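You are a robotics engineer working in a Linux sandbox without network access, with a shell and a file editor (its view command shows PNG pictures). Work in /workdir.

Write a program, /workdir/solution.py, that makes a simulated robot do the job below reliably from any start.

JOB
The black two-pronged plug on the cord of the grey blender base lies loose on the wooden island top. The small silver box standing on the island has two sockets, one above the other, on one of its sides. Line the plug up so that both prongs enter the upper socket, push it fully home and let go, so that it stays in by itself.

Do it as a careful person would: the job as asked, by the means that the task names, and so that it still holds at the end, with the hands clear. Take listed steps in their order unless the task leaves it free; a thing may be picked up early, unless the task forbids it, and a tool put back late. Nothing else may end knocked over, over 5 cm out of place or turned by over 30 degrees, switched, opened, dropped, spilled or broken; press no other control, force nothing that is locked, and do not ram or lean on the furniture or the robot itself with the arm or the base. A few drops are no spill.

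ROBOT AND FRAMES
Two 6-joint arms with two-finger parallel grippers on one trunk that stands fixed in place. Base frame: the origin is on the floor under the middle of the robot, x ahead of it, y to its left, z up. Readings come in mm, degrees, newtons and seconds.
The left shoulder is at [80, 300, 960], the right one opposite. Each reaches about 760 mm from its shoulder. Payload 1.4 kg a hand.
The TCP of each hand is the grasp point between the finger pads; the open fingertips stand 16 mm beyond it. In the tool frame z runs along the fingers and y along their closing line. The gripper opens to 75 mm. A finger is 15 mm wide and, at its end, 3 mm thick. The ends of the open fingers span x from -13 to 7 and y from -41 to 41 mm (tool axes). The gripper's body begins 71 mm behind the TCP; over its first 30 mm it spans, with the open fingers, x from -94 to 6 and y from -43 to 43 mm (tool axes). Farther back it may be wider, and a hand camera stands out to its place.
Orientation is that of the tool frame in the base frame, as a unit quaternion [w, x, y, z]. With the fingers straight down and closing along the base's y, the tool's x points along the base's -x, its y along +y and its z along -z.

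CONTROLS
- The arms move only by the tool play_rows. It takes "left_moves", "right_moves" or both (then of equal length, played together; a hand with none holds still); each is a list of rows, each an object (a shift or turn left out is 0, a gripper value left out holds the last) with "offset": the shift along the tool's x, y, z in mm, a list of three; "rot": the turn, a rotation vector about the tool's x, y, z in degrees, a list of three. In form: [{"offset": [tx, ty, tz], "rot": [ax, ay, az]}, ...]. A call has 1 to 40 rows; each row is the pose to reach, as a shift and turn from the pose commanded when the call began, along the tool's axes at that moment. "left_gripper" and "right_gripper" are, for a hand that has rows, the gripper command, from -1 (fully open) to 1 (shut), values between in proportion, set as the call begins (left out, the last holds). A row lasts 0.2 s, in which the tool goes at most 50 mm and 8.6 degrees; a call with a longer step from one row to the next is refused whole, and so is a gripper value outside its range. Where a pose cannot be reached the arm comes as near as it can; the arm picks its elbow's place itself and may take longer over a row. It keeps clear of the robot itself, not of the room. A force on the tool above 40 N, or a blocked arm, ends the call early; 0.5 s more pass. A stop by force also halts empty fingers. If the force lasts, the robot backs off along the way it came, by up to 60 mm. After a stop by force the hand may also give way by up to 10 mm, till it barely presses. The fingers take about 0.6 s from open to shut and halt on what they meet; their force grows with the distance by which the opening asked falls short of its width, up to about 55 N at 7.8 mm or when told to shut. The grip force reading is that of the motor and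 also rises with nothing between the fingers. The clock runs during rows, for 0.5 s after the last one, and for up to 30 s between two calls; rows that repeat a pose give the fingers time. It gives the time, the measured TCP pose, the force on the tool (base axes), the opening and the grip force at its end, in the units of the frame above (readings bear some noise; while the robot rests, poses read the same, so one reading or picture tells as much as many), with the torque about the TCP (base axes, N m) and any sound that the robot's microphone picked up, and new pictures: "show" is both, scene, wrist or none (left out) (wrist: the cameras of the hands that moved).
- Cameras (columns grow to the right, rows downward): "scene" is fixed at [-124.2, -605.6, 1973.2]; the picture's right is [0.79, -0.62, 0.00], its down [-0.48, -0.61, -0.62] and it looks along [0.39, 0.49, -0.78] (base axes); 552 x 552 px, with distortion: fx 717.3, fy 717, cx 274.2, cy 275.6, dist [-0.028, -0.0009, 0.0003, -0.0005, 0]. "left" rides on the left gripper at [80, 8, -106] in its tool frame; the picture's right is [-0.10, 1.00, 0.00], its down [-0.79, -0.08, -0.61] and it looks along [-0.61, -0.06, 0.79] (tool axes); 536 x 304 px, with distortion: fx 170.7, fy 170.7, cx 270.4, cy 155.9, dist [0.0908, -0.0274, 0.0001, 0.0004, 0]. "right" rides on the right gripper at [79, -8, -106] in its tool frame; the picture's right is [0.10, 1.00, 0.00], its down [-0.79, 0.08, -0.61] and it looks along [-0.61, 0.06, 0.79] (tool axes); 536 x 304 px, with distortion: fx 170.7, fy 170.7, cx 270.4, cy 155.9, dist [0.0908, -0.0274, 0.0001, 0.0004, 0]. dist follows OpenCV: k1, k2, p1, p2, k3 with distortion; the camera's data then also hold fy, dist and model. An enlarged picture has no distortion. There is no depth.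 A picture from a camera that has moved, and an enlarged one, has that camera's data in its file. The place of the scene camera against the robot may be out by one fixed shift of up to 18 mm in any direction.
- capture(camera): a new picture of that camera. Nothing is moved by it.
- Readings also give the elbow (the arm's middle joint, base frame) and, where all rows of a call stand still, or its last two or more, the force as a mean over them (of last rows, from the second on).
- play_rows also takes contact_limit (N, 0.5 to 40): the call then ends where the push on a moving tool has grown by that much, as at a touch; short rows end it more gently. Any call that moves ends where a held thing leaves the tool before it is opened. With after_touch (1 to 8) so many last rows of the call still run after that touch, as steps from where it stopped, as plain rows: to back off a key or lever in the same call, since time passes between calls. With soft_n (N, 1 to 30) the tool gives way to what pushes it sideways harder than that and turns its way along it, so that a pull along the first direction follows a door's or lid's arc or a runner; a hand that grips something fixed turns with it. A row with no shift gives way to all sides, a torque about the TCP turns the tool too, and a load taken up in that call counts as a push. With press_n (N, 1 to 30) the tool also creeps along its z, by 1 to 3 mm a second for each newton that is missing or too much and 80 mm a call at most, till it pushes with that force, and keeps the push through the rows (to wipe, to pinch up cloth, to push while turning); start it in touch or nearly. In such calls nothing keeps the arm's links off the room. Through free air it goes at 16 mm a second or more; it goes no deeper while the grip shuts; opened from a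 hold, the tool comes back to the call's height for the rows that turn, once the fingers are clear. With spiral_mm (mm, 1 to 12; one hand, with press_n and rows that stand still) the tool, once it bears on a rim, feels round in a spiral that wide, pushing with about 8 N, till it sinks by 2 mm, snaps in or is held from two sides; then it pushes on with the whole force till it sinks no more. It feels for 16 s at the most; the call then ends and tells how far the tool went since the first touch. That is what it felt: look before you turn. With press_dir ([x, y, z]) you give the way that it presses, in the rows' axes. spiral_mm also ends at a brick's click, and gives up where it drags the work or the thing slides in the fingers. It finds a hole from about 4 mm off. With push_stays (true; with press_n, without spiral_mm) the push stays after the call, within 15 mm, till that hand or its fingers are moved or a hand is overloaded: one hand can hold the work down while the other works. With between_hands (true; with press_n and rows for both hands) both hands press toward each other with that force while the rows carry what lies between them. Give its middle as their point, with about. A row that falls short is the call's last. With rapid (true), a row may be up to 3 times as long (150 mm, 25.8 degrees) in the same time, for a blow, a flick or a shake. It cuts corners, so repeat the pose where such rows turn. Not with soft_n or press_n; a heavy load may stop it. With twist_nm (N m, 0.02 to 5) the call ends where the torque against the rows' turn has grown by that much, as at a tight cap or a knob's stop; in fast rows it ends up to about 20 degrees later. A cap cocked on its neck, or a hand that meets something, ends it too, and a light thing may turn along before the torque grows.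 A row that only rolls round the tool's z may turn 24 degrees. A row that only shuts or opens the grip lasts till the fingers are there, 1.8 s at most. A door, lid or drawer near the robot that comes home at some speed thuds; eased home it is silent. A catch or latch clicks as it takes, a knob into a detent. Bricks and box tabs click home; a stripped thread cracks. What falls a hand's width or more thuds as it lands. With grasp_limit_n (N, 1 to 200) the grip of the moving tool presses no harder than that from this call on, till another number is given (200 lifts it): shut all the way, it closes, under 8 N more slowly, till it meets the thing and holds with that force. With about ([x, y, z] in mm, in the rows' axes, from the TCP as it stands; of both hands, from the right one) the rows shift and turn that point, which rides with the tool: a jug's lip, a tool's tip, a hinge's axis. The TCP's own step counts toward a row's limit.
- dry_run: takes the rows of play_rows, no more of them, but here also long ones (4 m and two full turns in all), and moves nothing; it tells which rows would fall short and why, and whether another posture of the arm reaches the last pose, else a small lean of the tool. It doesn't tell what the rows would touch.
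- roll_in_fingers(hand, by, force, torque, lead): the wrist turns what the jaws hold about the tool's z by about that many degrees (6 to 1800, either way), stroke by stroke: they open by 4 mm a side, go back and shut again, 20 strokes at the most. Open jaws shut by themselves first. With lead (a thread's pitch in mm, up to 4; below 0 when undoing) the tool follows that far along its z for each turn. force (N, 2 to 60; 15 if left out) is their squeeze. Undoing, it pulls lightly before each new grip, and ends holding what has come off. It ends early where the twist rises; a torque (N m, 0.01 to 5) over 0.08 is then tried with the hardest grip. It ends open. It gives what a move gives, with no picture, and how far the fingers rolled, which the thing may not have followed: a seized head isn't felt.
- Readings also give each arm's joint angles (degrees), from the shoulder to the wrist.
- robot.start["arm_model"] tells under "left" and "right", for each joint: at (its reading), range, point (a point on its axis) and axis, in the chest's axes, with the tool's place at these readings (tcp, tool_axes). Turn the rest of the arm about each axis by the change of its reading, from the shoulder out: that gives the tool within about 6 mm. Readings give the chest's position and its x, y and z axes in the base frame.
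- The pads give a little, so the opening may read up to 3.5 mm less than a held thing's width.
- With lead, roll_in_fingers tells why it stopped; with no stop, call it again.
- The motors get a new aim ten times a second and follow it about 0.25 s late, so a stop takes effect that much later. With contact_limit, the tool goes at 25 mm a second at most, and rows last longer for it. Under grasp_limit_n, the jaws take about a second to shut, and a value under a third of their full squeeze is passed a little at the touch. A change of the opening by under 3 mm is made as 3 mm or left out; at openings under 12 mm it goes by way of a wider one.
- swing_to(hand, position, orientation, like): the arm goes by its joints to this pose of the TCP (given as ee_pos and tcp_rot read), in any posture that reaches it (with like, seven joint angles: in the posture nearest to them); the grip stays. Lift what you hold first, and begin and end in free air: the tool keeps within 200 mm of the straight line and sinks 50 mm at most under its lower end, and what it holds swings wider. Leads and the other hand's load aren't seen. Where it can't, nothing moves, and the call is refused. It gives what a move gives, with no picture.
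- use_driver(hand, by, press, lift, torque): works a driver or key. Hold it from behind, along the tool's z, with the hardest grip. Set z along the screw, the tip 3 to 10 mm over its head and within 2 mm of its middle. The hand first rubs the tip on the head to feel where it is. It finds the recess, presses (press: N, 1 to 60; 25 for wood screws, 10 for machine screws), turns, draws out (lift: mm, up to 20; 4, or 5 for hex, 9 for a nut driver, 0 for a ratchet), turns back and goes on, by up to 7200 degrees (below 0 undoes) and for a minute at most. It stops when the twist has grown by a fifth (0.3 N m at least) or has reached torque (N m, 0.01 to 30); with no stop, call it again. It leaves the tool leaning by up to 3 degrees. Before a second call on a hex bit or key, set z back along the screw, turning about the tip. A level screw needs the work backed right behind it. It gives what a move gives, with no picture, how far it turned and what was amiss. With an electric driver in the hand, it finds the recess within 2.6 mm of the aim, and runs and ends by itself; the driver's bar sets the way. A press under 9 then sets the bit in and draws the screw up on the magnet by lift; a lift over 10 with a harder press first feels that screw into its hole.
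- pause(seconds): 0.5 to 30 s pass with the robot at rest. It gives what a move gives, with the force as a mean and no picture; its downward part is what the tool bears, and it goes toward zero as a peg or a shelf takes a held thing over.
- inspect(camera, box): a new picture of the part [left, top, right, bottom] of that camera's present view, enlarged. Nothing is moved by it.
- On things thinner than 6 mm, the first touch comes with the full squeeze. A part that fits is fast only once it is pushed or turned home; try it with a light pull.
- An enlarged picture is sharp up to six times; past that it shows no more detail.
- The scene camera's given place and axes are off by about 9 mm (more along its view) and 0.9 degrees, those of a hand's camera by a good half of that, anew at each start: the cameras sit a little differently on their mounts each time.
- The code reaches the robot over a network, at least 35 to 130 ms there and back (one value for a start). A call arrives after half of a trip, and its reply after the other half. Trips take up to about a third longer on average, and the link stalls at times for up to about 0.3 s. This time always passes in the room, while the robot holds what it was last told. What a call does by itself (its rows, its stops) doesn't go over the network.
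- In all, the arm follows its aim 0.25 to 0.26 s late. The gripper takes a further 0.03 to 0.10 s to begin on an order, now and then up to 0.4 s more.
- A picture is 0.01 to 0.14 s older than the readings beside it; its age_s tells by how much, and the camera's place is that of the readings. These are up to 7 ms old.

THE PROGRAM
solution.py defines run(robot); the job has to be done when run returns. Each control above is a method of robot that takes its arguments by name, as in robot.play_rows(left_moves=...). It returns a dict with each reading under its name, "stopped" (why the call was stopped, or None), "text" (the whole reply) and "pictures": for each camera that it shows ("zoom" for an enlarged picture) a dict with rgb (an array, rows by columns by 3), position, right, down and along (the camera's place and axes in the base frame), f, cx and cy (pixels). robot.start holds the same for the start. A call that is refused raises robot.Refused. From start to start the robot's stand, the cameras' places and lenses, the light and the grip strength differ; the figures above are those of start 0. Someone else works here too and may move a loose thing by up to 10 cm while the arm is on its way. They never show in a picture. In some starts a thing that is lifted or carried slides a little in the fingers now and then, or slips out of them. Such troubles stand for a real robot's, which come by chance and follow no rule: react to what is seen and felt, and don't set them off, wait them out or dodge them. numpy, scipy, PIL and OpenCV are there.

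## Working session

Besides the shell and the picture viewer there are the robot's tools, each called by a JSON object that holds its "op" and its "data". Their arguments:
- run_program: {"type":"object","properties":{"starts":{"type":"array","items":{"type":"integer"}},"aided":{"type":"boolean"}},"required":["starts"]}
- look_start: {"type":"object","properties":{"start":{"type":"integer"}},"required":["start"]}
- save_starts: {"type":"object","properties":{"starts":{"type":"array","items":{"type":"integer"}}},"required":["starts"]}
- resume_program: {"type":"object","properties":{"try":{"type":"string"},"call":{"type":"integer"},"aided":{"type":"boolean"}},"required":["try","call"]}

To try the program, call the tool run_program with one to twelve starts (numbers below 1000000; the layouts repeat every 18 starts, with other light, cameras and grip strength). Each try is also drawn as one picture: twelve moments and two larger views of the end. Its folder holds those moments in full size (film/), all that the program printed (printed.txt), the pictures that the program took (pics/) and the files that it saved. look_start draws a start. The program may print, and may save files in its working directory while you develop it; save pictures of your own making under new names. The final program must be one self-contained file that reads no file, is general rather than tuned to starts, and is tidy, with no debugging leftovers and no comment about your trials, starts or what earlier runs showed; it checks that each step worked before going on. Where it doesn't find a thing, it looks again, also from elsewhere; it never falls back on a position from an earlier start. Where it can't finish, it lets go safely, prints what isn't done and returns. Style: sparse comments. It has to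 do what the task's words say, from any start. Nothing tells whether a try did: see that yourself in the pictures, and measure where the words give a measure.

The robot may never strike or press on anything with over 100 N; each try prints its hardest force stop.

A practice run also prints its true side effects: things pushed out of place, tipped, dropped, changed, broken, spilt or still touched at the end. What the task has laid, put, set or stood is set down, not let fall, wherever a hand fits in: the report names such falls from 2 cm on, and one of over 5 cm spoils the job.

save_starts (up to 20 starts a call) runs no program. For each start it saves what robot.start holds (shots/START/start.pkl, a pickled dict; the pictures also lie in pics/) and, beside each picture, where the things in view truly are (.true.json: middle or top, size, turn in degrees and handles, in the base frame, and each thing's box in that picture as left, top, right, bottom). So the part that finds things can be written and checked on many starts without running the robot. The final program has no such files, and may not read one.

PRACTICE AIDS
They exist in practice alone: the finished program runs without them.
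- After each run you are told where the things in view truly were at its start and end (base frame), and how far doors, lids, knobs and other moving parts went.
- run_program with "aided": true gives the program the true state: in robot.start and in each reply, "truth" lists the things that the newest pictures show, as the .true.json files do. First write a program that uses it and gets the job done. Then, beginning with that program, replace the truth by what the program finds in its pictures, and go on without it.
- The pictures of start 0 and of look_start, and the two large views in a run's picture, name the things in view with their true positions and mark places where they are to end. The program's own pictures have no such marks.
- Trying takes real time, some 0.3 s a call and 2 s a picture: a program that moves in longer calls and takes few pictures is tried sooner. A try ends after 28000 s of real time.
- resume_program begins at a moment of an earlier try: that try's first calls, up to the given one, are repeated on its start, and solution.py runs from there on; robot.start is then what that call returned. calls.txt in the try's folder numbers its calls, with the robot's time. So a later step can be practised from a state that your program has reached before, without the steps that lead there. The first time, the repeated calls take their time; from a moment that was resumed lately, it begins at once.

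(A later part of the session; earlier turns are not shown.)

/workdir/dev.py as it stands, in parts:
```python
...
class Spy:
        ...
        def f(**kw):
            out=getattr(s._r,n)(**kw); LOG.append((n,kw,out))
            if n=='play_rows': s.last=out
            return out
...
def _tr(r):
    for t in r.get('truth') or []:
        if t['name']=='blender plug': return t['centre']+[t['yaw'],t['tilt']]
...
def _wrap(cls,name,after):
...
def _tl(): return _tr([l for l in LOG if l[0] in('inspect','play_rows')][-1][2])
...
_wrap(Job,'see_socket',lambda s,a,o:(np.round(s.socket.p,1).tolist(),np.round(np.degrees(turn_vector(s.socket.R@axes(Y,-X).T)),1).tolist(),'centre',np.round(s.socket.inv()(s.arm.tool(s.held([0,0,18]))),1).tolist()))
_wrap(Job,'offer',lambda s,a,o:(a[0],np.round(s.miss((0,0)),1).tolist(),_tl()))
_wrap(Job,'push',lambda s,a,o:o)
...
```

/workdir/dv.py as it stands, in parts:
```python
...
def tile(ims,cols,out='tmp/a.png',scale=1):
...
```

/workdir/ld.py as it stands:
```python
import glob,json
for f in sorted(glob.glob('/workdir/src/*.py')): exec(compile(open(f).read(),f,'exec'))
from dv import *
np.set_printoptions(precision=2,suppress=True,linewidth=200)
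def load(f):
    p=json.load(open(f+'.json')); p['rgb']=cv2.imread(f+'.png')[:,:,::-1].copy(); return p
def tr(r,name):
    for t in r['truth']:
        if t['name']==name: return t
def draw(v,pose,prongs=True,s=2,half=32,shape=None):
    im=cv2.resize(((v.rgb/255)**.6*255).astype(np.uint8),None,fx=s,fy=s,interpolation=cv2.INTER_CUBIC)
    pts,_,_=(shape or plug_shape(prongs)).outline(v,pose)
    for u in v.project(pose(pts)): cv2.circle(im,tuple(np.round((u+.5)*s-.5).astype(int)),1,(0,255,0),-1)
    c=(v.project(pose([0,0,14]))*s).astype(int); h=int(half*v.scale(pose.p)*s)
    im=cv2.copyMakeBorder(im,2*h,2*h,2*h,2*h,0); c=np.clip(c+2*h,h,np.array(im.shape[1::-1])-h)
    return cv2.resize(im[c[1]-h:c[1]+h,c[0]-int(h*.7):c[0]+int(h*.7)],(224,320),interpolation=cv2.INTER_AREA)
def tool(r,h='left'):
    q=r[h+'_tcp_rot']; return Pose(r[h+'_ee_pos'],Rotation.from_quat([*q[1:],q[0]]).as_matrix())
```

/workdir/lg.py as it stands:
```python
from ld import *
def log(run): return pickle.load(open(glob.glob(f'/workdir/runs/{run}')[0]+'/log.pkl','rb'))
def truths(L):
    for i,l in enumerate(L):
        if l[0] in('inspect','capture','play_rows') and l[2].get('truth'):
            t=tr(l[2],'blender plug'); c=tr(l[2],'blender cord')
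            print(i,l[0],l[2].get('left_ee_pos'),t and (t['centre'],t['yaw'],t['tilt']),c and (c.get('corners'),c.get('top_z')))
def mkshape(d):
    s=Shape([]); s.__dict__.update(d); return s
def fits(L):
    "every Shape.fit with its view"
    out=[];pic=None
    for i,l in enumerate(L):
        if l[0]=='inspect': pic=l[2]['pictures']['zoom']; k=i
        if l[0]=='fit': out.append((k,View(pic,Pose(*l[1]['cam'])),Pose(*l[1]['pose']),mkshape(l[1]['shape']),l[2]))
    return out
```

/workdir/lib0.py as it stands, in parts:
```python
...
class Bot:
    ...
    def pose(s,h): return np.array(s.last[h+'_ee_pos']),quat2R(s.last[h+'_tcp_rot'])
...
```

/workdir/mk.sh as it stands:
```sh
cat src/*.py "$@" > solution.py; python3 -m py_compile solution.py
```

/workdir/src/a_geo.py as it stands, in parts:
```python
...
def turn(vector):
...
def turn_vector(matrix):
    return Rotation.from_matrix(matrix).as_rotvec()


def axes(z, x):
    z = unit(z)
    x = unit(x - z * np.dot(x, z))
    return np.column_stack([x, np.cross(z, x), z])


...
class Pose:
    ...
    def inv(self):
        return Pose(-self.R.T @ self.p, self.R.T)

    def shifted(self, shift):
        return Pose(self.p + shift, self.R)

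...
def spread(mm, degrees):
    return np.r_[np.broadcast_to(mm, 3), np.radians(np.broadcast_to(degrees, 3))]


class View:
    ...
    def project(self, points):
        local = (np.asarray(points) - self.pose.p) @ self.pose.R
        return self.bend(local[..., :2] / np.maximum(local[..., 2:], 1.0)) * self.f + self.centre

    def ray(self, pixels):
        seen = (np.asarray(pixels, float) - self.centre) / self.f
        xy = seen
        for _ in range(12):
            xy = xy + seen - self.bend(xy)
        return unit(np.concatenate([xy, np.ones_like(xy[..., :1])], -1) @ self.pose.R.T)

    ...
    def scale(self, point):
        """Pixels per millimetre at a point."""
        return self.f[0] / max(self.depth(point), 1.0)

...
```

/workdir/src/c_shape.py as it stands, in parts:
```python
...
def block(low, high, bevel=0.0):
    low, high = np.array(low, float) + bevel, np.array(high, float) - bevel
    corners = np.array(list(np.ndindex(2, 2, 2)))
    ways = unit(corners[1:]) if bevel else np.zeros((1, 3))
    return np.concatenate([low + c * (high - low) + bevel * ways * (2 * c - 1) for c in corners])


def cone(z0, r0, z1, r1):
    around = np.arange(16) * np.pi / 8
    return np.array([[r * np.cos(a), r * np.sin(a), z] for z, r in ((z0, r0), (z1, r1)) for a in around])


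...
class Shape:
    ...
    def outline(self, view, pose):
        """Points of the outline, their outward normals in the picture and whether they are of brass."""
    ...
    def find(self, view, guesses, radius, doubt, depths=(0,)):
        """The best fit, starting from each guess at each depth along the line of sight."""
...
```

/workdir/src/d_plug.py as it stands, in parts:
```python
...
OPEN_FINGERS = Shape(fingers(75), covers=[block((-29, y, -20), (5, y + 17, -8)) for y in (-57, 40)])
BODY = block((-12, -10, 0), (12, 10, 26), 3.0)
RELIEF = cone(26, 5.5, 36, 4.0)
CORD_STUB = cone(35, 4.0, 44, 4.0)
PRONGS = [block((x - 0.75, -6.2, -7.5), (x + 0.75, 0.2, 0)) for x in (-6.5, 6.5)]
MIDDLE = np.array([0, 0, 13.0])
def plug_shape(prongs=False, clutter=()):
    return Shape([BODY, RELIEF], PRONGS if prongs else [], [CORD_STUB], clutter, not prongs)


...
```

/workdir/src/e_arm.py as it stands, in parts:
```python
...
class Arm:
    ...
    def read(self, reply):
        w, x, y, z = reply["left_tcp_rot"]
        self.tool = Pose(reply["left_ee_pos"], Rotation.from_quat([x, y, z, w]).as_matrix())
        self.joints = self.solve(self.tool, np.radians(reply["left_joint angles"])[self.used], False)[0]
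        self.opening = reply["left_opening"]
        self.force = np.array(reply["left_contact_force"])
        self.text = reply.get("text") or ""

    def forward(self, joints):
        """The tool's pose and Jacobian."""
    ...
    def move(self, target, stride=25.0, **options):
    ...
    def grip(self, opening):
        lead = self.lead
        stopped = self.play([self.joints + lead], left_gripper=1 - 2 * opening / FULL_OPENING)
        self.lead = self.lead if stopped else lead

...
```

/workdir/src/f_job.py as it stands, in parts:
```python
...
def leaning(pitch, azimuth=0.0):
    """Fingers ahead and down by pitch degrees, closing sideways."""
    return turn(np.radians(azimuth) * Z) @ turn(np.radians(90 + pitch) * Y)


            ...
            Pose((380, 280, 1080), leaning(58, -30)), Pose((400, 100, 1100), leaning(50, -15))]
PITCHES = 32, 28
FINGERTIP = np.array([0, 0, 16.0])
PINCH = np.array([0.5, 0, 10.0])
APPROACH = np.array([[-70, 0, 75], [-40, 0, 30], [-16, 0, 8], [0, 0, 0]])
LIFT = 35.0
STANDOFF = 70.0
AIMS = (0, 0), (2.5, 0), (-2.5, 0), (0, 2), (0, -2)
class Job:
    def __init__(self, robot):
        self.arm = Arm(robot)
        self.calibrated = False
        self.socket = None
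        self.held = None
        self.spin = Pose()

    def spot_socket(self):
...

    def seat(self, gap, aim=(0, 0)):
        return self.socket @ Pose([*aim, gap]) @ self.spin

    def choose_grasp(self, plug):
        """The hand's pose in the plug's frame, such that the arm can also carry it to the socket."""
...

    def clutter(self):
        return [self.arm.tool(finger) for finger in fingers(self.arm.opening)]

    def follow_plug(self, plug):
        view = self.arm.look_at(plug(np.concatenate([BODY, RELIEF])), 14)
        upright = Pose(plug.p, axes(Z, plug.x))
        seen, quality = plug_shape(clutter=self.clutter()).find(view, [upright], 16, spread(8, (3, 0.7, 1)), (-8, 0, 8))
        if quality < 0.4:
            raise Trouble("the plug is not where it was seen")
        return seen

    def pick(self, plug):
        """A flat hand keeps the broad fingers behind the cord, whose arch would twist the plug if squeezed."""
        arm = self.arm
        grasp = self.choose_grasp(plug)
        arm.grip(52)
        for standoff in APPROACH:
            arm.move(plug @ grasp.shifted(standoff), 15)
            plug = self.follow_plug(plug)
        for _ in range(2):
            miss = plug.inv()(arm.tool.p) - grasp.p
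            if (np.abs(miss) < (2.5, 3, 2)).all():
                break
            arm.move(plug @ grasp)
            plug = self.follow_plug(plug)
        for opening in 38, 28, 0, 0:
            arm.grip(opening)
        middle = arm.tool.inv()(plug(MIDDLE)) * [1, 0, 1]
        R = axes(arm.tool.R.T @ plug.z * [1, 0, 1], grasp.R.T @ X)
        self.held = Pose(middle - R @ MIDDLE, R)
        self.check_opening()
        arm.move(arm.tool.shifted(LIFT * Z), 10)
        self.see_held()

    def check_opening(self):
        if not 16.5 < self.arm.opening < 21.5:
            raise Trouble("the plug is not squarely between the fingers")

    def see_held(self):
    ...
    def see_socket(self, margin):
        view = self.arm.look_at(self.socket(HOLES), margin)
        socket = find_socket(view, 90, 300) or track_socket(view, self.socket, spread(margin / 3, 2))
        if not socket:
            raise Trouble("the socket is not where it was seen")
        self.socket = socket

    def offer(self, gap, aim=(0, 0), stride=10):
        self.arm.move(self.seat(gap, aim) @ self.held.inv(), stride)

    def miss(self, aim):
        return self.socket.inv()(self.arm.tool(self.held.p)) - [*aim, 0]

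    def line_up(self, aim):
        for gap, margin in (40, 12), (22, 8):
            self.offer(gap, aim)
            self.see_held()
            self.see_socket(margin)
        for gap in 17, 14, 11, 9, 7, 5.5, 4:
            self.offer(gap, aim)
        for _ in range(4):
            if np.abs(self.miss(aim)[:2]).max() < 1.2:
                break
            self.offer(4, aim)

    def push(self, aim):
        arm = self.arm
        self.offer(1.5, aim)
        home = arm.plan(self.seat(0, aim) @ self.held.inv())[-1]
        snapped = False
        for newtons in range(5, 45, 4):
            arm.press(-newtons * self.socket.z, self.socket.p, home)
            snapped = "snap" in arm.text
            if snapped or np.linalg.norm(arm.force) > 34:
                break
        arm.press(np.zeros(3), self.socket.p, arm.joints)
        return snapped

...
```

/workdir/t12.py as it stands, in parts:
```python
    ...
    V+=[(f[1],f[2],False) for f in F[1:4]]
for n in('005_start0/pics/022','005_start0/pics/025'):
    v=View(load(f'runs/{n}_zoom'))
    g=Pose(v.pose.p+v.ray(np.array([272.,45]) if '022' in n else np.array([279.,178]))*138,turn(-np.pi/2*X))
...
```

View /workdir/tmp/a.png

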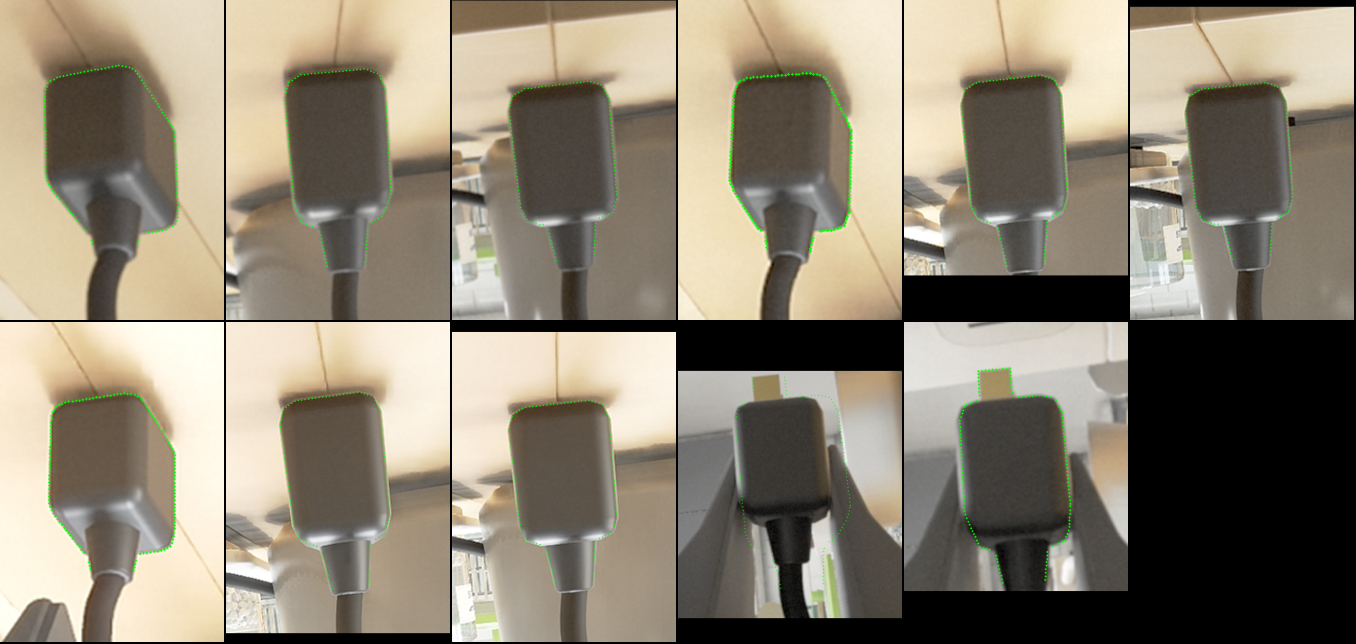

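```bash
cd /workdir && tail -22 runs/005_start0/printed.txt | cut -c1-260; echo; cut -c1-200 runs/007_start0/printed.txt | head -50
```

```text
1 l at [302.9 302.2 955.3] err [-1.9  0.5 -4.7] [-0.   0.8  0.1] F [-0.5, 0.4, -2.5] J [0, 4, 0, 106, 71, 90, 0] op 75.0 0.1  ([500.0, 100.0, 918.0], -179.0, 0)
2 l at [ 379.1  140.2 1003. ] err [-0.9  0.2  3. ] [-0.5 -0.  -0. ] F [-0.6, 0.2, 1.2] J [32, -4, 0, 108, 42, 109, 27] op 75.0 0.1  ([500.0, 100.0, 918.0], -179.0, 0)
3 r at [ 304.7 -299.8  956.4] err [-2.   0.4 -3.6] [-0.   0.9  0.1] F [0.5, -1.0, -1.9] J [0, 4, 0, 105, 71, 90, 0] op 75.0 0.0  ([500.0, 100.0, 918.0], -179.0, 0)
4 r at [ 368.8 -132.8 1029.5] err [-1.2 -2.8 -0.5] [-0.3  0.2 -0.5] F [-0.8, -0.6, 0.5] J [24, 3, 0, 92, 60, 73, -32] op 75.0 0.1  ([500.0, 100.0, 918.0], -179.0, 0)
5 l at [426.2  81.3 945.2] err [-3.8  3.3  0.2] [-0.1  0.6 -0. ] F [-3.8, 3.5, -1.2] J [36, 14, 0, 101, 33, 111, 30] op 75.0 0.1  ([500.0, 100.0, 918.0], -179.0, 0)
6 l at [466.1  79.5 923.4] err [-3.9  1.5  1.4] [0.1 0.1 0.4] F [-3.8, 2.0, -0.6] J [33, 22, 0, 96, 30, 110, 28] op 75.0 0.1  ([500.0, 100.0, 918.0], -179.0, 0)
7 l at [497.3  79.5 917.1] err [-2.7  1.5  2.1] [-0.  -0.1  0.4] F [-4.5, 2.9, -0.3] J [31, 28, 0, 89, 29, 109, 26] op 75.0 0.1  ([500.0, 100.0, 918.0], -179.0, 0)
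9 l at [497.4  79.7 917.2] err [-2.6  1.7  2.2] [ 0.2 -0.2  0.2] F [-3.1, 2.4, -0.1] J [31, 28, 0, 89, 29, 109, 25] op 60.0 0.1  ([500.0, 93.0, 919.0], 178.0, 6)
10 l at [497.8  79.4 917.3] err [-2.2  1.4  2.3] [ 0.2 -0.2  0.2] F [-4.4, 2.9, 0.9] J [31, 28, 0, 89, 29, 109, 25] op 45.2 1.8  ([499.0, 80.0, 920.0], 174.0, 15)
11 l at [499.1  77.9 918.6] err [-0.9 -0.1  3.6] [-0.1 -0.5 -0. ] F [-1.0, -0.3, 0.4] J [31, 28, 0, 88, 29, 108, 25] op 30.4 3.9 stopped in row 3 (left hand): the held thing left the tool; the commanded pose is now the measured one ([498.0, 72.0, 920.0], 170.0
    > stopped in row 3 (left hand): the held thing left the tool; the commanded pose is now the measured one
12 l at [499.2  77.7 918.5] err [-0.8 -0.3  3.5] [-0.4 -0.4 -0.1] F [-1.1, 0.3, 0.6] J [31, 28, 0, 88, 29, 108, 25] op 19.6 53.6  ([498.0, 72.0, 919.0], 179.0, 2)
15 l at [500.2  79.7 971. ] err [  2.2   1.7 -14. ] [0.2 0.7 0.1] F [3.6, 0.3, -4.7] J [31, 28, 0, 77, 43, 108, 25] op 19.4 53.6  ([500.0, 76.0, 970.0], 179.0, 4)
18 l at [491.6  42.3 985.9] err [1.6 2.3 0.9] [0.4 0.3 0.8] F [0.7, -0.1, 2.0] J [16, 30, 0, 127, -66, 54, 90] op 19.4 52.3  ([490.0, 30.0, 991.0], 178.0, 89)
21 l at [490.8 -20.  985.3] err [0.8 5.  0.3] [0.2 0.1 0.8] F [-2.7, 2.5, 0.3] J [24, 33, 0, 122, -64, 63, 90] op 19.4 51.8  ([488.0, -31.0, 990.0], 178.0, 89)

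1 l at [491.2 -18.4 985.3] err [ 0.9 -3.5  0.2] [0. 0. 0.] F [-0.2, -0.1, 0.6] J [24, 33, 0, 122, -64, 63, 90] op 19.4 51.9  ([488.0, -31.0, 990.0], 178.0, 89)
2 l at [491.3 -18.5 985.2] err [-0.6 -2.6  0.5] [0. 0. 0.] F [-3.7, 1.1, -0.4] J [24, 33, 0, 122, -64, 63, 90] op 19.4 52.2  ([489.0, -31.0, 990.0], 178.0, 89)
3 l at [492.3 -21.2 985.6] err [-0.4 -1.3  1.3] [-0.  -0.2 -0.2] F [-3.5, 2.0, 0.7] J [24, 33, 0, 121, -64, 63, 90] op 19.4 52.2  ([490.0, -32.0, 990.0], 178.0, 89)
4 l at [491.9 -25.6 984.7] err [-0.8 -0.7  0.8] [-0.  -0.2 -0.3] F [-2.2, 2.6, 1.0] J [25, 34, 0, 121, -64, 63, 90] op 19.4 52.0  ([490.0, -37.0, 989.0], 178.0, 89)
5 l at [492.2 -26.8 984.7] err [-0.5  0.1  0.4] [ 0.1  0.  -0.2] F [-2.5, 2.1, 1.2] J [25, 34, 0, 121, -64, 64, 90] op 19.4 52.2  ([490.0, -38.0, 989.0], 178.0, 89)
6 l at [493.1 -29.7 985.8] err [0.4 0.2 1.1] [ 0.1  0.  -0.2] F [-1.0, 2.4, 1.1] J [25, 34, 0, 120, -64, 64, 90] op 19.4 52.3  ([491.0, -41.0, 990.0], 178.0, 89)
7 l at [492.7 -31.6 985.3] err [0.8 0.3 1. ] [ 0.2  0.1 -0. ] F [-1.3, 3.2, -0.1] J [26, 34, 0, 120, -64, 65, 90] op 19.4 51.8  ([490.0, -43.0, 990.0], 178.0, 89)
9 l at [492.2 -33.8 983.2] err [ 0.3  0.1 -0.7] [0.1 0.2 0. ] F [-2.6, 3.0, 1.6] J [26, 34, 0, 120, -64, 65, 90] op 19.4 51.8  ([490.0, -45.0, 988.0], 178.0, 89)
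10 l at [492.3 -35.3 983.7] err [ 0.4  0.6 -1.4] [0.3 0.3 0. ] F [-3.0, 2.4, 0.7] J [26, 34, 0, 120, -63, 65, 90] op 19.4 52.0  ([490.0, -47.0, 988.0], 179.0, 89)
12 l at [492.2 -37.1 983.3] err [ 0.3  0.8 -3. ] [0.3 0.4 0.2] F [-1.5, 3.6, -0.9] J [26, 34, 0, 120, -63, 65, 90] op 19.4 51.8  ([490.0, -48.0, 987.0], 179.0, 89)
13 l at [493.4 -39.8 985. ] err [ 1.5  1.1 -3.3] [0.4 0.4 0.3] F [-1.1, 2.4, -0.2] J [27, 34, 0, 119, -62, 66, 90] op 19.4 52.1  ([491.0, -51.0, 989.0], 179.0, 89)
15 l at [492.2 -42.4 984.9] err [ 1.8  2.5 -3.4] [0.4 0.5 0.5] F [-1.1, 3.4, -0.1] J [27, 34, 0, 119, -62, 66, 90] op 19.4 52.2  ([490.0, -53.0, 989.0], 179.0, 89)
16 l at [492.5 -42.9 984.8] err [ 3.6  6.  -3.5] [0.3 0.4 0.7] F [-2.7, 6.1, 0.7] J [27, 34, 0, 119, -62, 67, 90] op 19.4 52.7  ([491.0, -53.0, 989.0], 179.0, 89)
17 l at [492.5 -43.2 984.8] err [ 5.1  9.7 -3.5] [0.4 0.5 0.9] F [-5.3, 8.9, 0.8] J [27, 34, 0, 119, -62, 67, 90] op 19.4 52.3  ([491.0, -53.0, 989.0], 179.0, 89)
19 l at [492.5 -43.8 985. ] err [ 6.6 13.1 -3.3] [0.4 0.5 0.9] F [-5.8, 12.3, 0.4] J [28, 34, 0, 119, -62, 67, 90] op 19.4 51.7  ([491.0, -54.0, 989.0], 179.0, 89)
20 l at [492.4 -44.2 985.1] err [ 8.  16.7 -3.2] [0.4 0.5 1. ] F [-5.6, 14.3, 0.0] J [28, 34, 0, 119, -62, 68, 90] op 19.4 52.0  ([491.0, -54.0, 989.0], 179.0, 89)
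21 l at [492.5 -44.5 984.6] err [ 9.6 20.4 -3.7] [0.4 0.6 1.2] F [-7.1, 16.2, 1.5] J [28, 34, 0, 119, -62, 68, 90] op 19.4 51.7  ([491.0, -54.0, 989.0], 180.0, 89)
23 l at [492.3 -45.  984.5] err [10.9 23.9 -3.8] [0.3 0.6 1.4] F [-7.5, 18.7, 1.5] J [28, 34, 0, 119, -62, 68, 90] op 19.4 51.6  ([491.0, -54.0, 989.0], 180.0, 89)
24 l at [491.3 -46.5 985.2] err [11.4 26.4 -3.1] [0.2 0.6 1.4] F [-12.2, 22.6, 1.3] J [28, 34, 0, 119, -62, 68, 90] op 19.4 52.7  ([490.0, -55.0, 989.0], 180.0, 89)
    > heard: snap
25 l at [491.  -46.9 985.1] err [12.6 30.  -3.2] [0.1 0.5 1.6] F [-10.8, 24.5, 0.6] J [28, 34, 0, 119, -63, 69, 90] op 19.4 52.1  ([490.0, -55.0, 989.0], 180.0, 89)
27 l at [491.9 -44.1 984.8] err [ 0.9  2.8 -0.3] [-0.   0.6  1.2] F [-7.1, 5.5, 1.6] J [28, 34, 0, 119, -63, 68, 90] op 19.4 52.1  ([490.0, -55.0, 989.0], 180.0, 89)
28 l at [492.3 -43.9 984.8] err [-0.2 -1.  -0.3] [-0.1  0.7  1. ] F [-4.8, 2.7, 0.1] J [28, 34, 0, 119, -63, 67, 90] op 19.4 51.8  ([490.0, -55.0, 989.0], 180.0, 89)
29 l at [494.2 -41.4 984.6] err [ 0.2 -2.5 -0.5] [-0.1  0.7  0.9] F [-4.7, 0.8, 1.2] J [27, 34, 0, 119, -63, 67, 90] op 19.4 52.0  ([490.0, -55.0, 989.0], 180.0, 89)
30 l at [494.4 -40.9 984.6] err [-1.1 -6.  -0.5] [-0.   0.6  0.8] F [-3.3, -1.0, 0.6] J [27, 34, 0, 119, -63, 67, 90] op 19.4 52.2  ([490.0, -55.0, 989.0], 180.0, 89)
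31 l at [494.6 -40.8 984.6] err [-2.4 -9.9 -0.5] [0.  0.7 0.3] F [-1.2, -3.1, 0.5] J [27, 34, 0, 119, -62, 66, 90] op 19.4 52.4  ([490.0, -55.0, 989.0], 180.0, 89)
32 l at [494.8 -40.3 984.7] err [ -3.7 -13.4  -0.4] [0.1 0.7 0. ] F [-0.5, -5.8, -0.7] J [27, 34, 0, 118, -62, 65, 90] op 19.4 51.7  ([490.0, -55.0, 989.0], 180.0, 89)
33 l at [495.  -39.8 984.9] err [ -5.  -16.9  -0.2] [ 0.   0.7 -0.3] F [-0.8, -7.4, 0.3] J [26, 34, 0, 118, -62, 65, 90] op 19.4 51.6  ([490.0, -55.0, 989.0], 180.0, 89)
```

```bash
cd /workdir && python3 - <<'EOF'
p='src/d_plug.py'; s=open(p).read()
s=s.replace("BODY = block((-12, -10, 0), (12, 10, 26), 3.0)","BODY = block((-11.8, -9.75, 0), (11.8, 9.75, 25.5), 3.5)")
s=s.replace("RELIEF = cone(26, 5.5, 36, 4.0)","RELIEF = cone(25.5, 5.35, 35.3, 3.9)")
s=s.replace("block((x - 0.75, -6.2, -7.5), (x + 0.75, 0.2, 0))","block((x - 0.75, -5.8, -6.8), (x + 0.75, 0.4, 0))")
open(p,'w').write(s)
EOF
cat > t13.py <<'EOF'
from lg import *
ims=[]
for n,px in(('005_start0/pics/022',(268,40)),('005_start0/pics/025',(279,175)),('007_start0/pics/056',(318,82))):
    v=View(load(f'runs/{n}_zoom'))
    g=Pose(v.pose.p+v.ray(np.array(px,float))*148,turn(-np.pi/2*X))
    sh=plug_shape('056' not in n); sh.on_wood=False
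    p,q=sh.find(v,[g],8,spread(10,5),(-6,0,6)); print(p.p,np.degrees(turn_vector(p.R@g.R.T)),q,p.p-v.pose.p)
    s=4
    im=cv2.resize(((v.rgb/255)**.6*255).astype(np.uint8),None,fx=s,fy=s,interpolation=cv2.INTER_CUBIC)
    for u in v.project(p(sh.outline(v,p)[0])): cv2.circle(im,tuple(np.round((u+.5)*s-.5).astype(int)),2,(0,255,0),-1)
    c=(v.project(p([0,0,14]))*s).astype(int); h=int(26*v.scale(p.p)*s); im=cv2.copyMakeBorder(im,h,h,h,h,0); c+=h
    ims.append(cv2.resize(im[c[1]-h:c[1]+h,c[0]-int(h*.7):c[0]+int(h*.7)],(448,640),interpolation=cv2.INTER_AREA))
tile(ims,3)
EOF
python3 t13.py
```

```text
[503.11  16.07 984.47] [ 0.16 -0.02  0.07] 0.6195438715366595 [139.11 -59.53   6.47]
[502.78 -46.09 983.8 ] [ 0.19 -0.27 -0.1 ] 0.6689866015321947 [139.68 -59.89   7.2 ]
[500.8  -71.74 983.73] [-0.92 -0.12 -0.8 ] 0.611629484256966 [138.4  -54.94   5.83]
```

View /workdir/tmp/a.png

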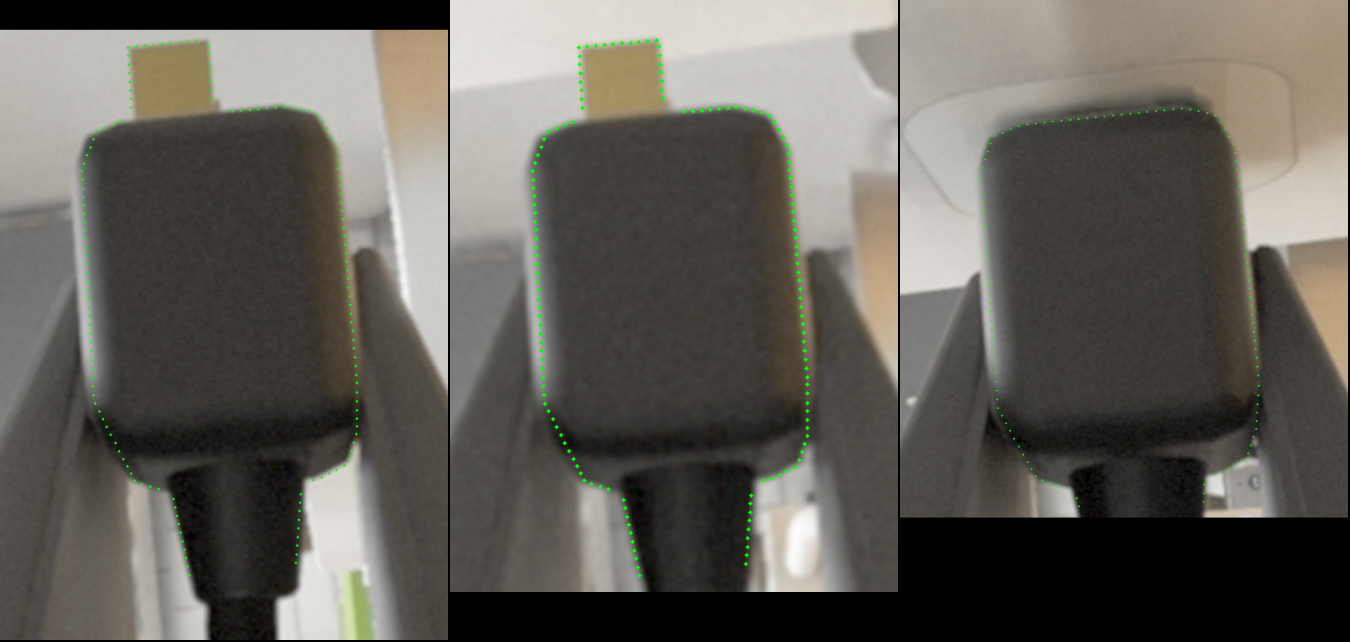

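```bash
cd /workdir && python3 - <<'EOF'
p='src/f_job.py'; s=open(p).read()
s=s.replace("""PITCHES = 32, 28
""","")
s=s.replace("PINCH = np.array([0.5, 0, 10.0])","GRASP = Pose([2, 0, 12] - leaning(19) @ FINGERTIP, leaning(19))\nKEYED = Pose(R=turn(np.pi * Z))")
s=s.replace("APPROACH = np.array([[-70, 0, 75], [-40, 0, 30], [-16, 0, 8], [0, 0, 0]])","APPROACH = np.array([[-60, 0, 75], [-32, 0, 47], [-16, 0, 31]])")
s=s.replace("LIFT = 35.0\nSTANDOFF = 70.0","LIFT = 45.0\nSTANDOFF = 105.0")
s=s.replace("        self.spin = Pose()\n","        self.drift = np.zeros(3)\n")
a=s.index("    def seat("); b=s.index("    def clutter(")
s=s[:a]+"""    def seat(self, gap, aim=(0, 0)):
        return self.socket.shifted(gap * self.drift) @ Pose([*aim, gap]) @ KEYED

"""+s[b:]
a=s.index("    def pick("); b=s.index("    def check_opening(")
s=s[:a]+'''    def pick(self, plug):
        """A flat hand keeps the broad fingers behind the cord, whose arch would twist the plug if squeezed."""
        arm = self.arm
        arm.grip(52)
        for standoff in APPROACH:
            arm.move(plug @ GRASP.shifted(standoff), 15)
            plug = self.follow_plug(plug)
        plug = Pose(plug.p, axes(Z, plug.x))
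        arm.move(plug @ GRASP, 6)
        for opening in 30, 0, 0:
            arm.grip(opening)
        self.held = GRASP.inv()
        self.check_opening()
        arm.move(arm.tool.shifted(LIFT * Z), 10)
        self.see_held()

'''+s[b:]
a=s.index("    def miss("); b=s.index("    def push(")
s=s[:a]+'''    def miss(self, aim):
        face = self.arm.tool(self.held.p)
        return self.socket.shifted(self.socket.inv()(face)[2] * self.drift).inv()(face) - [*aim, 0]

    def line_up(self, aim):
        """The camera ends behind the plate's plane, so the drift of the sightings is carried forward."""
        self.drift = np.zeros(3)
        gaps, places = [], []
        for gap in 85, 68, 54, 44:
            self.offer(gap, aim)
            self.see_held()
            self.see_socket(10)
            gaps.append(self.miss(aim)[2])
            places.append(self.socket.p)
        self.drift, place = np.polyfit(gaps, places, 1)
        self.socket = Pose(place, self.socket.R)
        for gap in 24, 16, 12, 9, 6.5, 4.5:
            self.offer(gap, aim)
        for _ in range(4):
            if np.abs(self.miss(aim)[:2]).max() < 1.2:
                break
            self.offer(4.5, aim)

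'''+s[b:]
open(p,'w').write(s)
p='dev.py'; s=open(p).read()
s=s.replace("""_wrap(Job,'offer',lambda s,a,o:(a[0],np.round(s.miss((0,0)),1).tolist(),_tl()))""","""def _now(s):
    r=s.robot
    return _tr(r._r.capture(camera='left')) if 'truth' in r.start else None
_wrap(Job,'offer',lambda s,a,o:(a[0],np.round(s.miss((0,0)),1).tolist(),_now(s.arm) if a[0]<10 else None))
_wrap(Job,'line_up',lambda s,a,o:('drift',np.round(s.drift,3).tolist()))""")
open(p,'w').write(s)
EOF
sh mk.sh dev.py
```

```text
(no output)
```

{"op": "run_program", "data": {"starts": [0,1,2], "aided": true}}

```text
start 0: the program ran to its end; ended at 25 s after 24 calls; force stops 0; side effects: blender plug is still touched; picture: runs/016_start0/film.png
truly, at the start (base frame, mm): blender plug middle [500.0, 100.0, 918.0], turned -179.0 degrees; island outlet upper socket middle [490.0, -76.0, 998.0], turned -180.0 degrees; wind-up timer middle [529.0, 372.0, 942.0], turned 20.0 degrees; timer dial middle [539.0, 345.0, 944.0], turned to 0.0 degrees (shut 0.0, open 300.0); thing middle [490.0, -130.0, 965.0], turned -180.0 degrees; blender cord middle [557.0, 57.0, 949.0]; blender speed dial middle [680.0, 243.0, 985.0], turned to 0.0 degrees (shut 0.0, open 120.0); blender middle [680.0, 150.0, 975.0], turned -180.0 degrees; blender drive middle [680.0, 150.0, 1046.0], turned to -0.0 degrees (shut 0.0, open 180.0); boiled potato middle [748.0, 334.0, 926.0]; mashing bowl middle [750.0, 330.0, 936.0], turned 180.0 degrees
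truly, at the end (base frame, mm): blender plug middle [481.0, 50.0, 986.0], turned 180.0 degrees; island outlet upper socket middle [490.0, -76.0, 998.0], turned -180.0 degrees; blender cord middle [559.0, 69.0, 972.0]; thing middle [490.0, -130.0, 965.0], turned -180.0 degrees; blender middle [680.0, 150.0, 975.0], turned 180.0 degrees; blender drive middle [680.0, 150.0, 1046.0], turned to 0.0 degrees (shut 0.0, open 180.0); kitchen scale middle [720.0, -50.0, 909.0], turned 0.0 degrees; blender speed dial middle [680.0, 243.0, 985.0], turned to 0.0 degrees (shut 0.0, open 120.0); timer dial middle [539.0, 345.0, 944.0], turned to 0.0 degrees (shut 0.0, open 300.0); wind-up timer middle [529.0, 372.0, 942.0], turned 20.0 degrees; kitchen scale tare button middle [775.0, -136.0, 919.0], slid to -0.0 (shut 0.0, open 2.0); mashing bowl middle [750.0, 330.0, 936.0], turned 180.0 degrees; boiled potato middle [748.0, 334.0, 926.0]
truly, parts that move: timer dial turns from 0 (shut) to 300 (open) degrees: 0 at the start, 0 to 0 on the way, 0 at the end; blender speed dial turns from 0 (shut) to 120 (open) degrees: 0 at the start, 0 to 0 on the way, 0 at the end; blender drive turns from 0 (shut) to 180 (open) degrees: -0 at the start, -0 to -0 on the way, 0 at the end; kitchen scale tare button slides from 0 (shut) to 2 (open) mm: -0 at the start, -0 to -0 on the way, -0 at the end
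Not done: the socket is not where it was seen

start 1: the program ran to its end; ended at 25 s after 28 calls; force stops 0; side effects: blender plug is still touched; picture: runs/016_start1/film.png
truly, at the start (base frame, mm): blender plug middle [600.0, 100.0, 918.0], turned -179.0 degrees; island outlet upper socket middle [590.0, -76.0, 998.0], turned -180.0 degrees; wind-up timer middle [629.0, 372.0, 942.0], turned 20.0 degrees; timer dial middle [639.0, 345.0, 944.0], turned to 0.0 degrees (shut 0.0, open 300.0); thing middle [590.0, -130.0, 965.0], turned -180.0 degrees; blender cord middle [657.0, 57.0, 949.0]; blender middle [780.0, 150.0, 975.0], turned -180.0 degrees; blender drive middle [780.0, 150.0, 1046.0], turned to -0.0 degrees (shut 0.0, open 180.0)
truly, at the end (base frame, mm): blender plug middle [576.0, 61.0, 979.0], turned 174.0 degrees; island outlet upper socket middle [590.0, -76.0, 998.0], turned -180.0 degrees; blender cord middle [659.0, 75.0, 969.0]; thing middle [590.0, -130.0, 965.0], turned -180.0 degrees; blender middle [780.0, 150.0, 975.0], turned 180.0 degrees; blender drive middle [780.0, 150.0, 1046.0], turned to 0.0 degrees (shut 0.0, open 180.0); blender speed dial middle [780.0, 243.0, 985.0], turned to 0.0 degrees (shut 0.0, open 120.0); kitchen scale middle [820.0, -50.0, 909.0], turned 0.0 degrees; timer dial middle [639.0, 345.0, 944.0], turned to 0.0 degrees (shut 0.0, open 300.0); wind-up timer middle [629.0, 372.0, 942.0], turned 20.0 degrees; kitchen scale tare button middle [875.0, -136.0, 919.0], slid to -0.0 (shut 0.0, open 2.0); mashing bowl middle [850.0, 330.0, 936.0], turned 180.0 degrees
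truly, parts that move: timer dial turns from 0 (shut) to 300 (open) degrees: 0 at the start, 0 to 0 on the way, 0 at the end; blender drive turns from 0 (shut) to 180 (open) degrees: -0 at the start, -0 to -0 on the way, 0 at the end; blender speed dial turns from 0 (shut) to 120 (open) degrees: 0 at the start, 0 to 0 on the way, 0 at the end; kitchen scale tare button slides from 0 (shut) to 2 (open) mm: -0 at the start, -0 to -0 on the way, -0 at the end
Not done: the socket is not where it was seen

start 2: the program ran to its end; ended at 26 s after 27 calls; force stops 0; side effects: blender plug is still touched; picture: runs/016_start2/film.png
truly, at the start (base frame, mm): blender plug middle [550.0, 100.0, 918.0], turned -179.0 degrees; island outlet upper socket middle [540.0, -76.0, 998.0], turned -180.0 degrees; wind-up timer middle [579.0, 372.0, 942.0], turned 20.0 degrees; timer dial middle [589.0, 345.0, 944.0], turned to 0.0 degrees (shut 0.0, open 300.0); thing middle [540.0, -130.0, 965.0], turned -180.0 degrees; blender cord middle [607.0, 57.0, 949.0]; blender speed dial middle [730.0, 243.0, 985.0], turned to 0.0 degrees (shut 0.0, open 120.0); blender middle [730.0, 150.0, 975.0], turned -180.0 degrees; blender drive middle [730.0, 150.0, 1046.0], turned to -0.0 degrees (shut 0.0, open 180.0); boiled potato middle [798.0, 334.0, 926.0]; mashing bowl middle [800.0, 330.0, 936.0], turned 180.0 degrees
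truly, at the end (base frame, mm): blender plug middle [547.0, 52.0, 983.0], turned 164.0 degrees; island outlet upper socket middle [540.0, -76.0, 998.0], turned -180.0 degrees; blender cord middle [619.0, 68.0, 975.0]; thing middle [540.0, -130.0, 965.0], turned -180.0 degrees; blender middle [730.0, 150.0, 975.0], turned -180.0 degrees; blender drive middle [730.0, 150.0, 1046.0], turned to -0.0 degrees (shut 0.0, open 180.0); kitchen scale middle [770.0, -50.0, 909.0], turned 0.0 degrees; blender speed dial middle [730.0, 243.0, 985.0], turned to 0.0 degrees (shut 0.0, open 120.0); timer dial middle [589.0, 345.0, 944.0], turned to 0.0 degrees (shut 0.0, open 300.0); wind-up timer middle [579.0, 372.0, 942.0], turned 20.0 degrees; kitchen scale tare button middle [825.0, -136.0, 919.0], slid to -0.0 (shut 0.0, open 2.0); mashing bowl middle [800.0, 330.0, 936.0], turned 180.0 degrees; boiled potato middle [798.0, 334.0, 926.0]; steel mixing bowl middle [950.0, -100.0, 938.0], turned 180.0 degrees
truly, parts that move: timer dial turns from 0 (shut) to 300 (open) degrees: 0 at the start, 0 to 0 on the way, 0 at the end; blender speed dial turns from 0 (shut) to 120 (open) degrees: 0 at the start, 0 to 0 on the way, 0 at the end; blender drive turns from 0 (shut) to 180 (open) degrees: -0 at the start, -0 to -0 on the way, -0 at the end; kitchen scale tare button slides from 0 (shut) to 2 (open) mm: -0 at the start, -0 to -0 on the way, -0 at the end
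Not done: the socket is not where it was seen
```

```bash
cd /workdir && for s in 0 1 2; do echo == $s; tail -n 14 runs/016_start$s/notes.txt | grep -v '^move' | cut -c1-170; done; cat > t14.py <<'EOF'
from lg import *
import sys
ims=[]
for r in sys.argv[1:]:
    L=log(r); Z_=[l for l in L if l[0]=='inspect'][-3:]
    ims+=[((l[2]['pictures']['zoom']['rgb']/255)**.6*255).astype(np.uint8) for l in Z_]
tile(ims,3,scale=.85)
EOF
python3 t14.py 016_start0 016_start1 016_start2
```

```text
== 0
follow_plug [510.7, 99.1, 888.0, -2.5, 0.2, 0.1] 0.86 [500.0, 100.0, 918.0, -179.0, 0]
follow_plug [511.2, 99.7, 891.8, -2.7, 1.5, 0.5] 0.55 [500.0, 100.0, 918.0, -179.0, 0]
grip 30 29.9 None [500.0, 100.0, 918.0, -179.0, 0]
grip 0 19.4 None [500.0, 97.0, 918.0, -178.0, 1]
grip 0 19.2 None [500.0, 97.0, 918.0, -178.0, 2]
see_held tip [-0.2, -0.1, 13.1] [12.3, -0.1, 20.6, -2.3, -109.5, 0.6] 0.44 [498.0, 99.0, 957.0, -178.0, 3]
offer 105.0 [-2.2, -6.1, 104.5] None
see_held tip [-3.7, 0.1, 12.6] [11.2, 0.1, 22.8, -0.5, -105.1, 0.8] 0.42 [481.0, 50.0, 986.0, 180.0, 91]
see_socket TROUBLE the socket is not where it was seen
== 1
follow_plug [607.0, 104.2, 890.9, 0.9, 0.4, 1.0] 0.85 [600.0, 100.0, 918.0, -179.0, 0]
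follow_plug [607.6, 103.8, 891.0, 1.1, 0.1, 1.5] 0.86 [600.0, 100.0, 918.0, -179.0, 0]
grip 30 30.0 None [600.0, 101.0, 919.0, -179.0, 3]
grip 0 19.2 None [600.0, 99.0, 918.0, -179.0, 2]
grip 0 19.2 None [601.0, 99.0, 918.0, -179.0, 2]
see_held tip [2.0, -0.2, 14.1] [13.9, 0.0, 19.3, -1.8, -111.4, 0.9] 0.5 [599.0, 101.0, 950.0, -179.0, 2]
offer 105.0 [-1.6, -2.1, 105.9] None
see_held tip [-3.6, 0.3, 11.5] [8.8, -0.1, 24.2, -2.4, -115.9, 1.8] 0.5 [576.0, 61.0, 979.0, 174.0, 90]
see_socket TROUBLE the socket is not where it was seen
== 2
follow_plug [551.3, 95.6, 906.7, -3.7, 0.1, 2.3] 0.92 [550.0, 100.0, 918.0, -179.0, 0]
follow_plug [550.8, 96.8, 906.9, -3.4, -0.6, 2.2] 0.88 [550.0, 100.0, 918.0, -179.0, 0]
grip 30 29.9 None [552.0, 100.0, 919.0, 180.0, 5]
grip 0 19.2 None [552.0, 96.0, 919.0, 180.0, 3]
grip 0 19.2 None [553.0, 96.0, 919.0, 180.0, 3]
see_held tip [-1.7, 0.2, 14.5] [11.9, -0.4, 24.4, -3.3, -118.6, 0.4] 0.55 [549.0, 99.0, 952.0, 180.0, 5]
offer 105.0 [-1.6, -4.7, 103.3] None
see_held tip [-1.2, -0.3, 14.0] [11.8, 0.2, 23.6, -2.5, -118.2, 0.7] 0.52 [547.0, 52.0, 983.0, 164.0, 85]
see_socket TROUBLE the socket is not where it was seen
```

View /workdir/tmp/a.png

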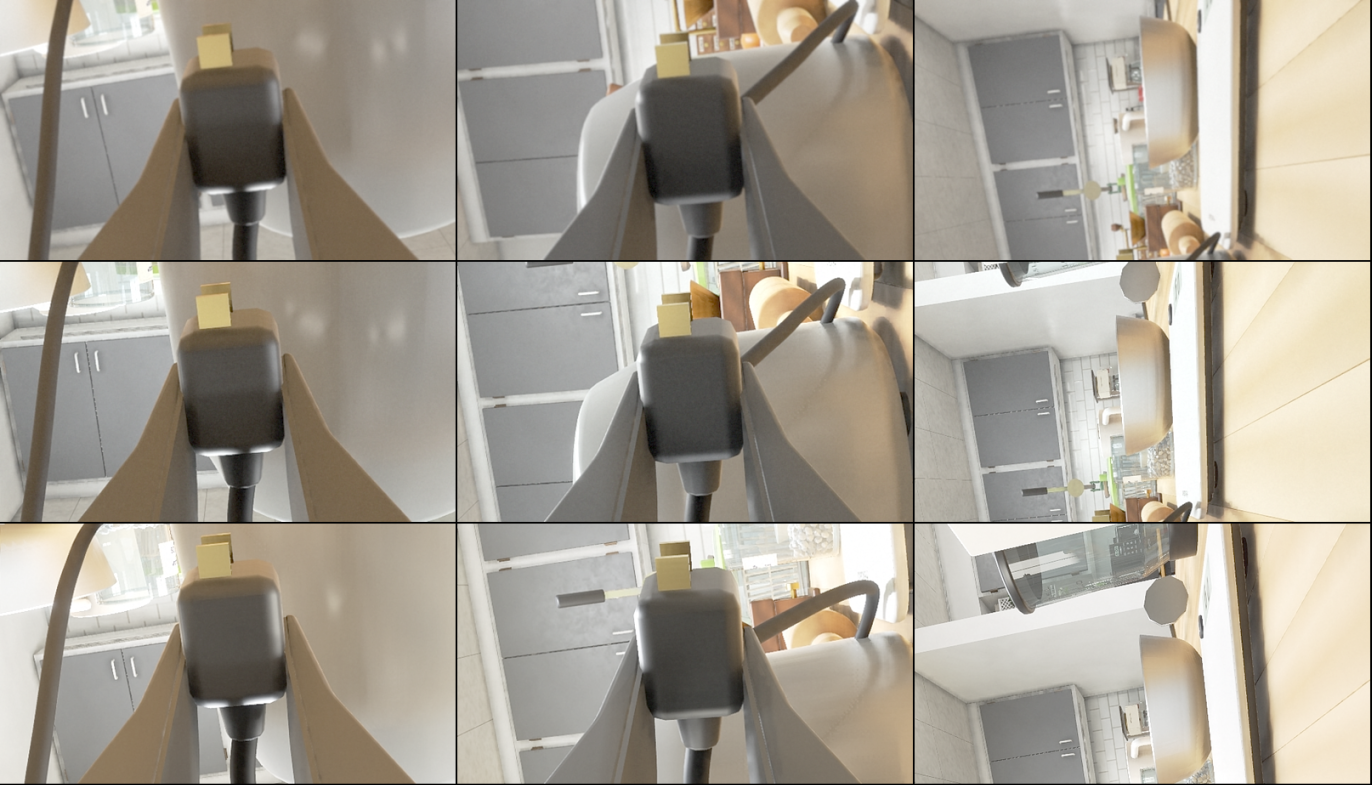

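```bash
cd /workdir && cat > t15.py <<'EOF'
from lg import *
import sys
ims=[];ims2=[]
for r in sys.argv[1:]:
    for k,v,p,sh,q in fits(log(r))[-2:]:
        for pt,L in(([-3,-2.5,-3],ims),([-3,0,33],ims2)):
            c=v.project(p(pt)).astype(int); h=56
            im=cv2.copyMakeBorder(v.rgb.astype(np.uint8),h,h,h,h,0)[c[1]:c[1]+2*h,c[0]:c[0]+2*h]
            if L is ims2: im=((im/255)**.5*255).astype(np.uint8)
            L.append(cv2.resize(im,None,fx=2,fy=2,interpolation=cv2.INTER_CUBIC))
        print(v.f[0],v.scale(p.p))
tile(ims+ims2,6)
EOF
python3 t15.py 016_start0 016_start1 016_start2
```

```text
832.2 5.65789091241243
847.2 5.6665082072754505
832.2 5.747461449308597
824.7 5.430875136917201
824.7 5.531311518666522
834.2 5.617575584409856
```

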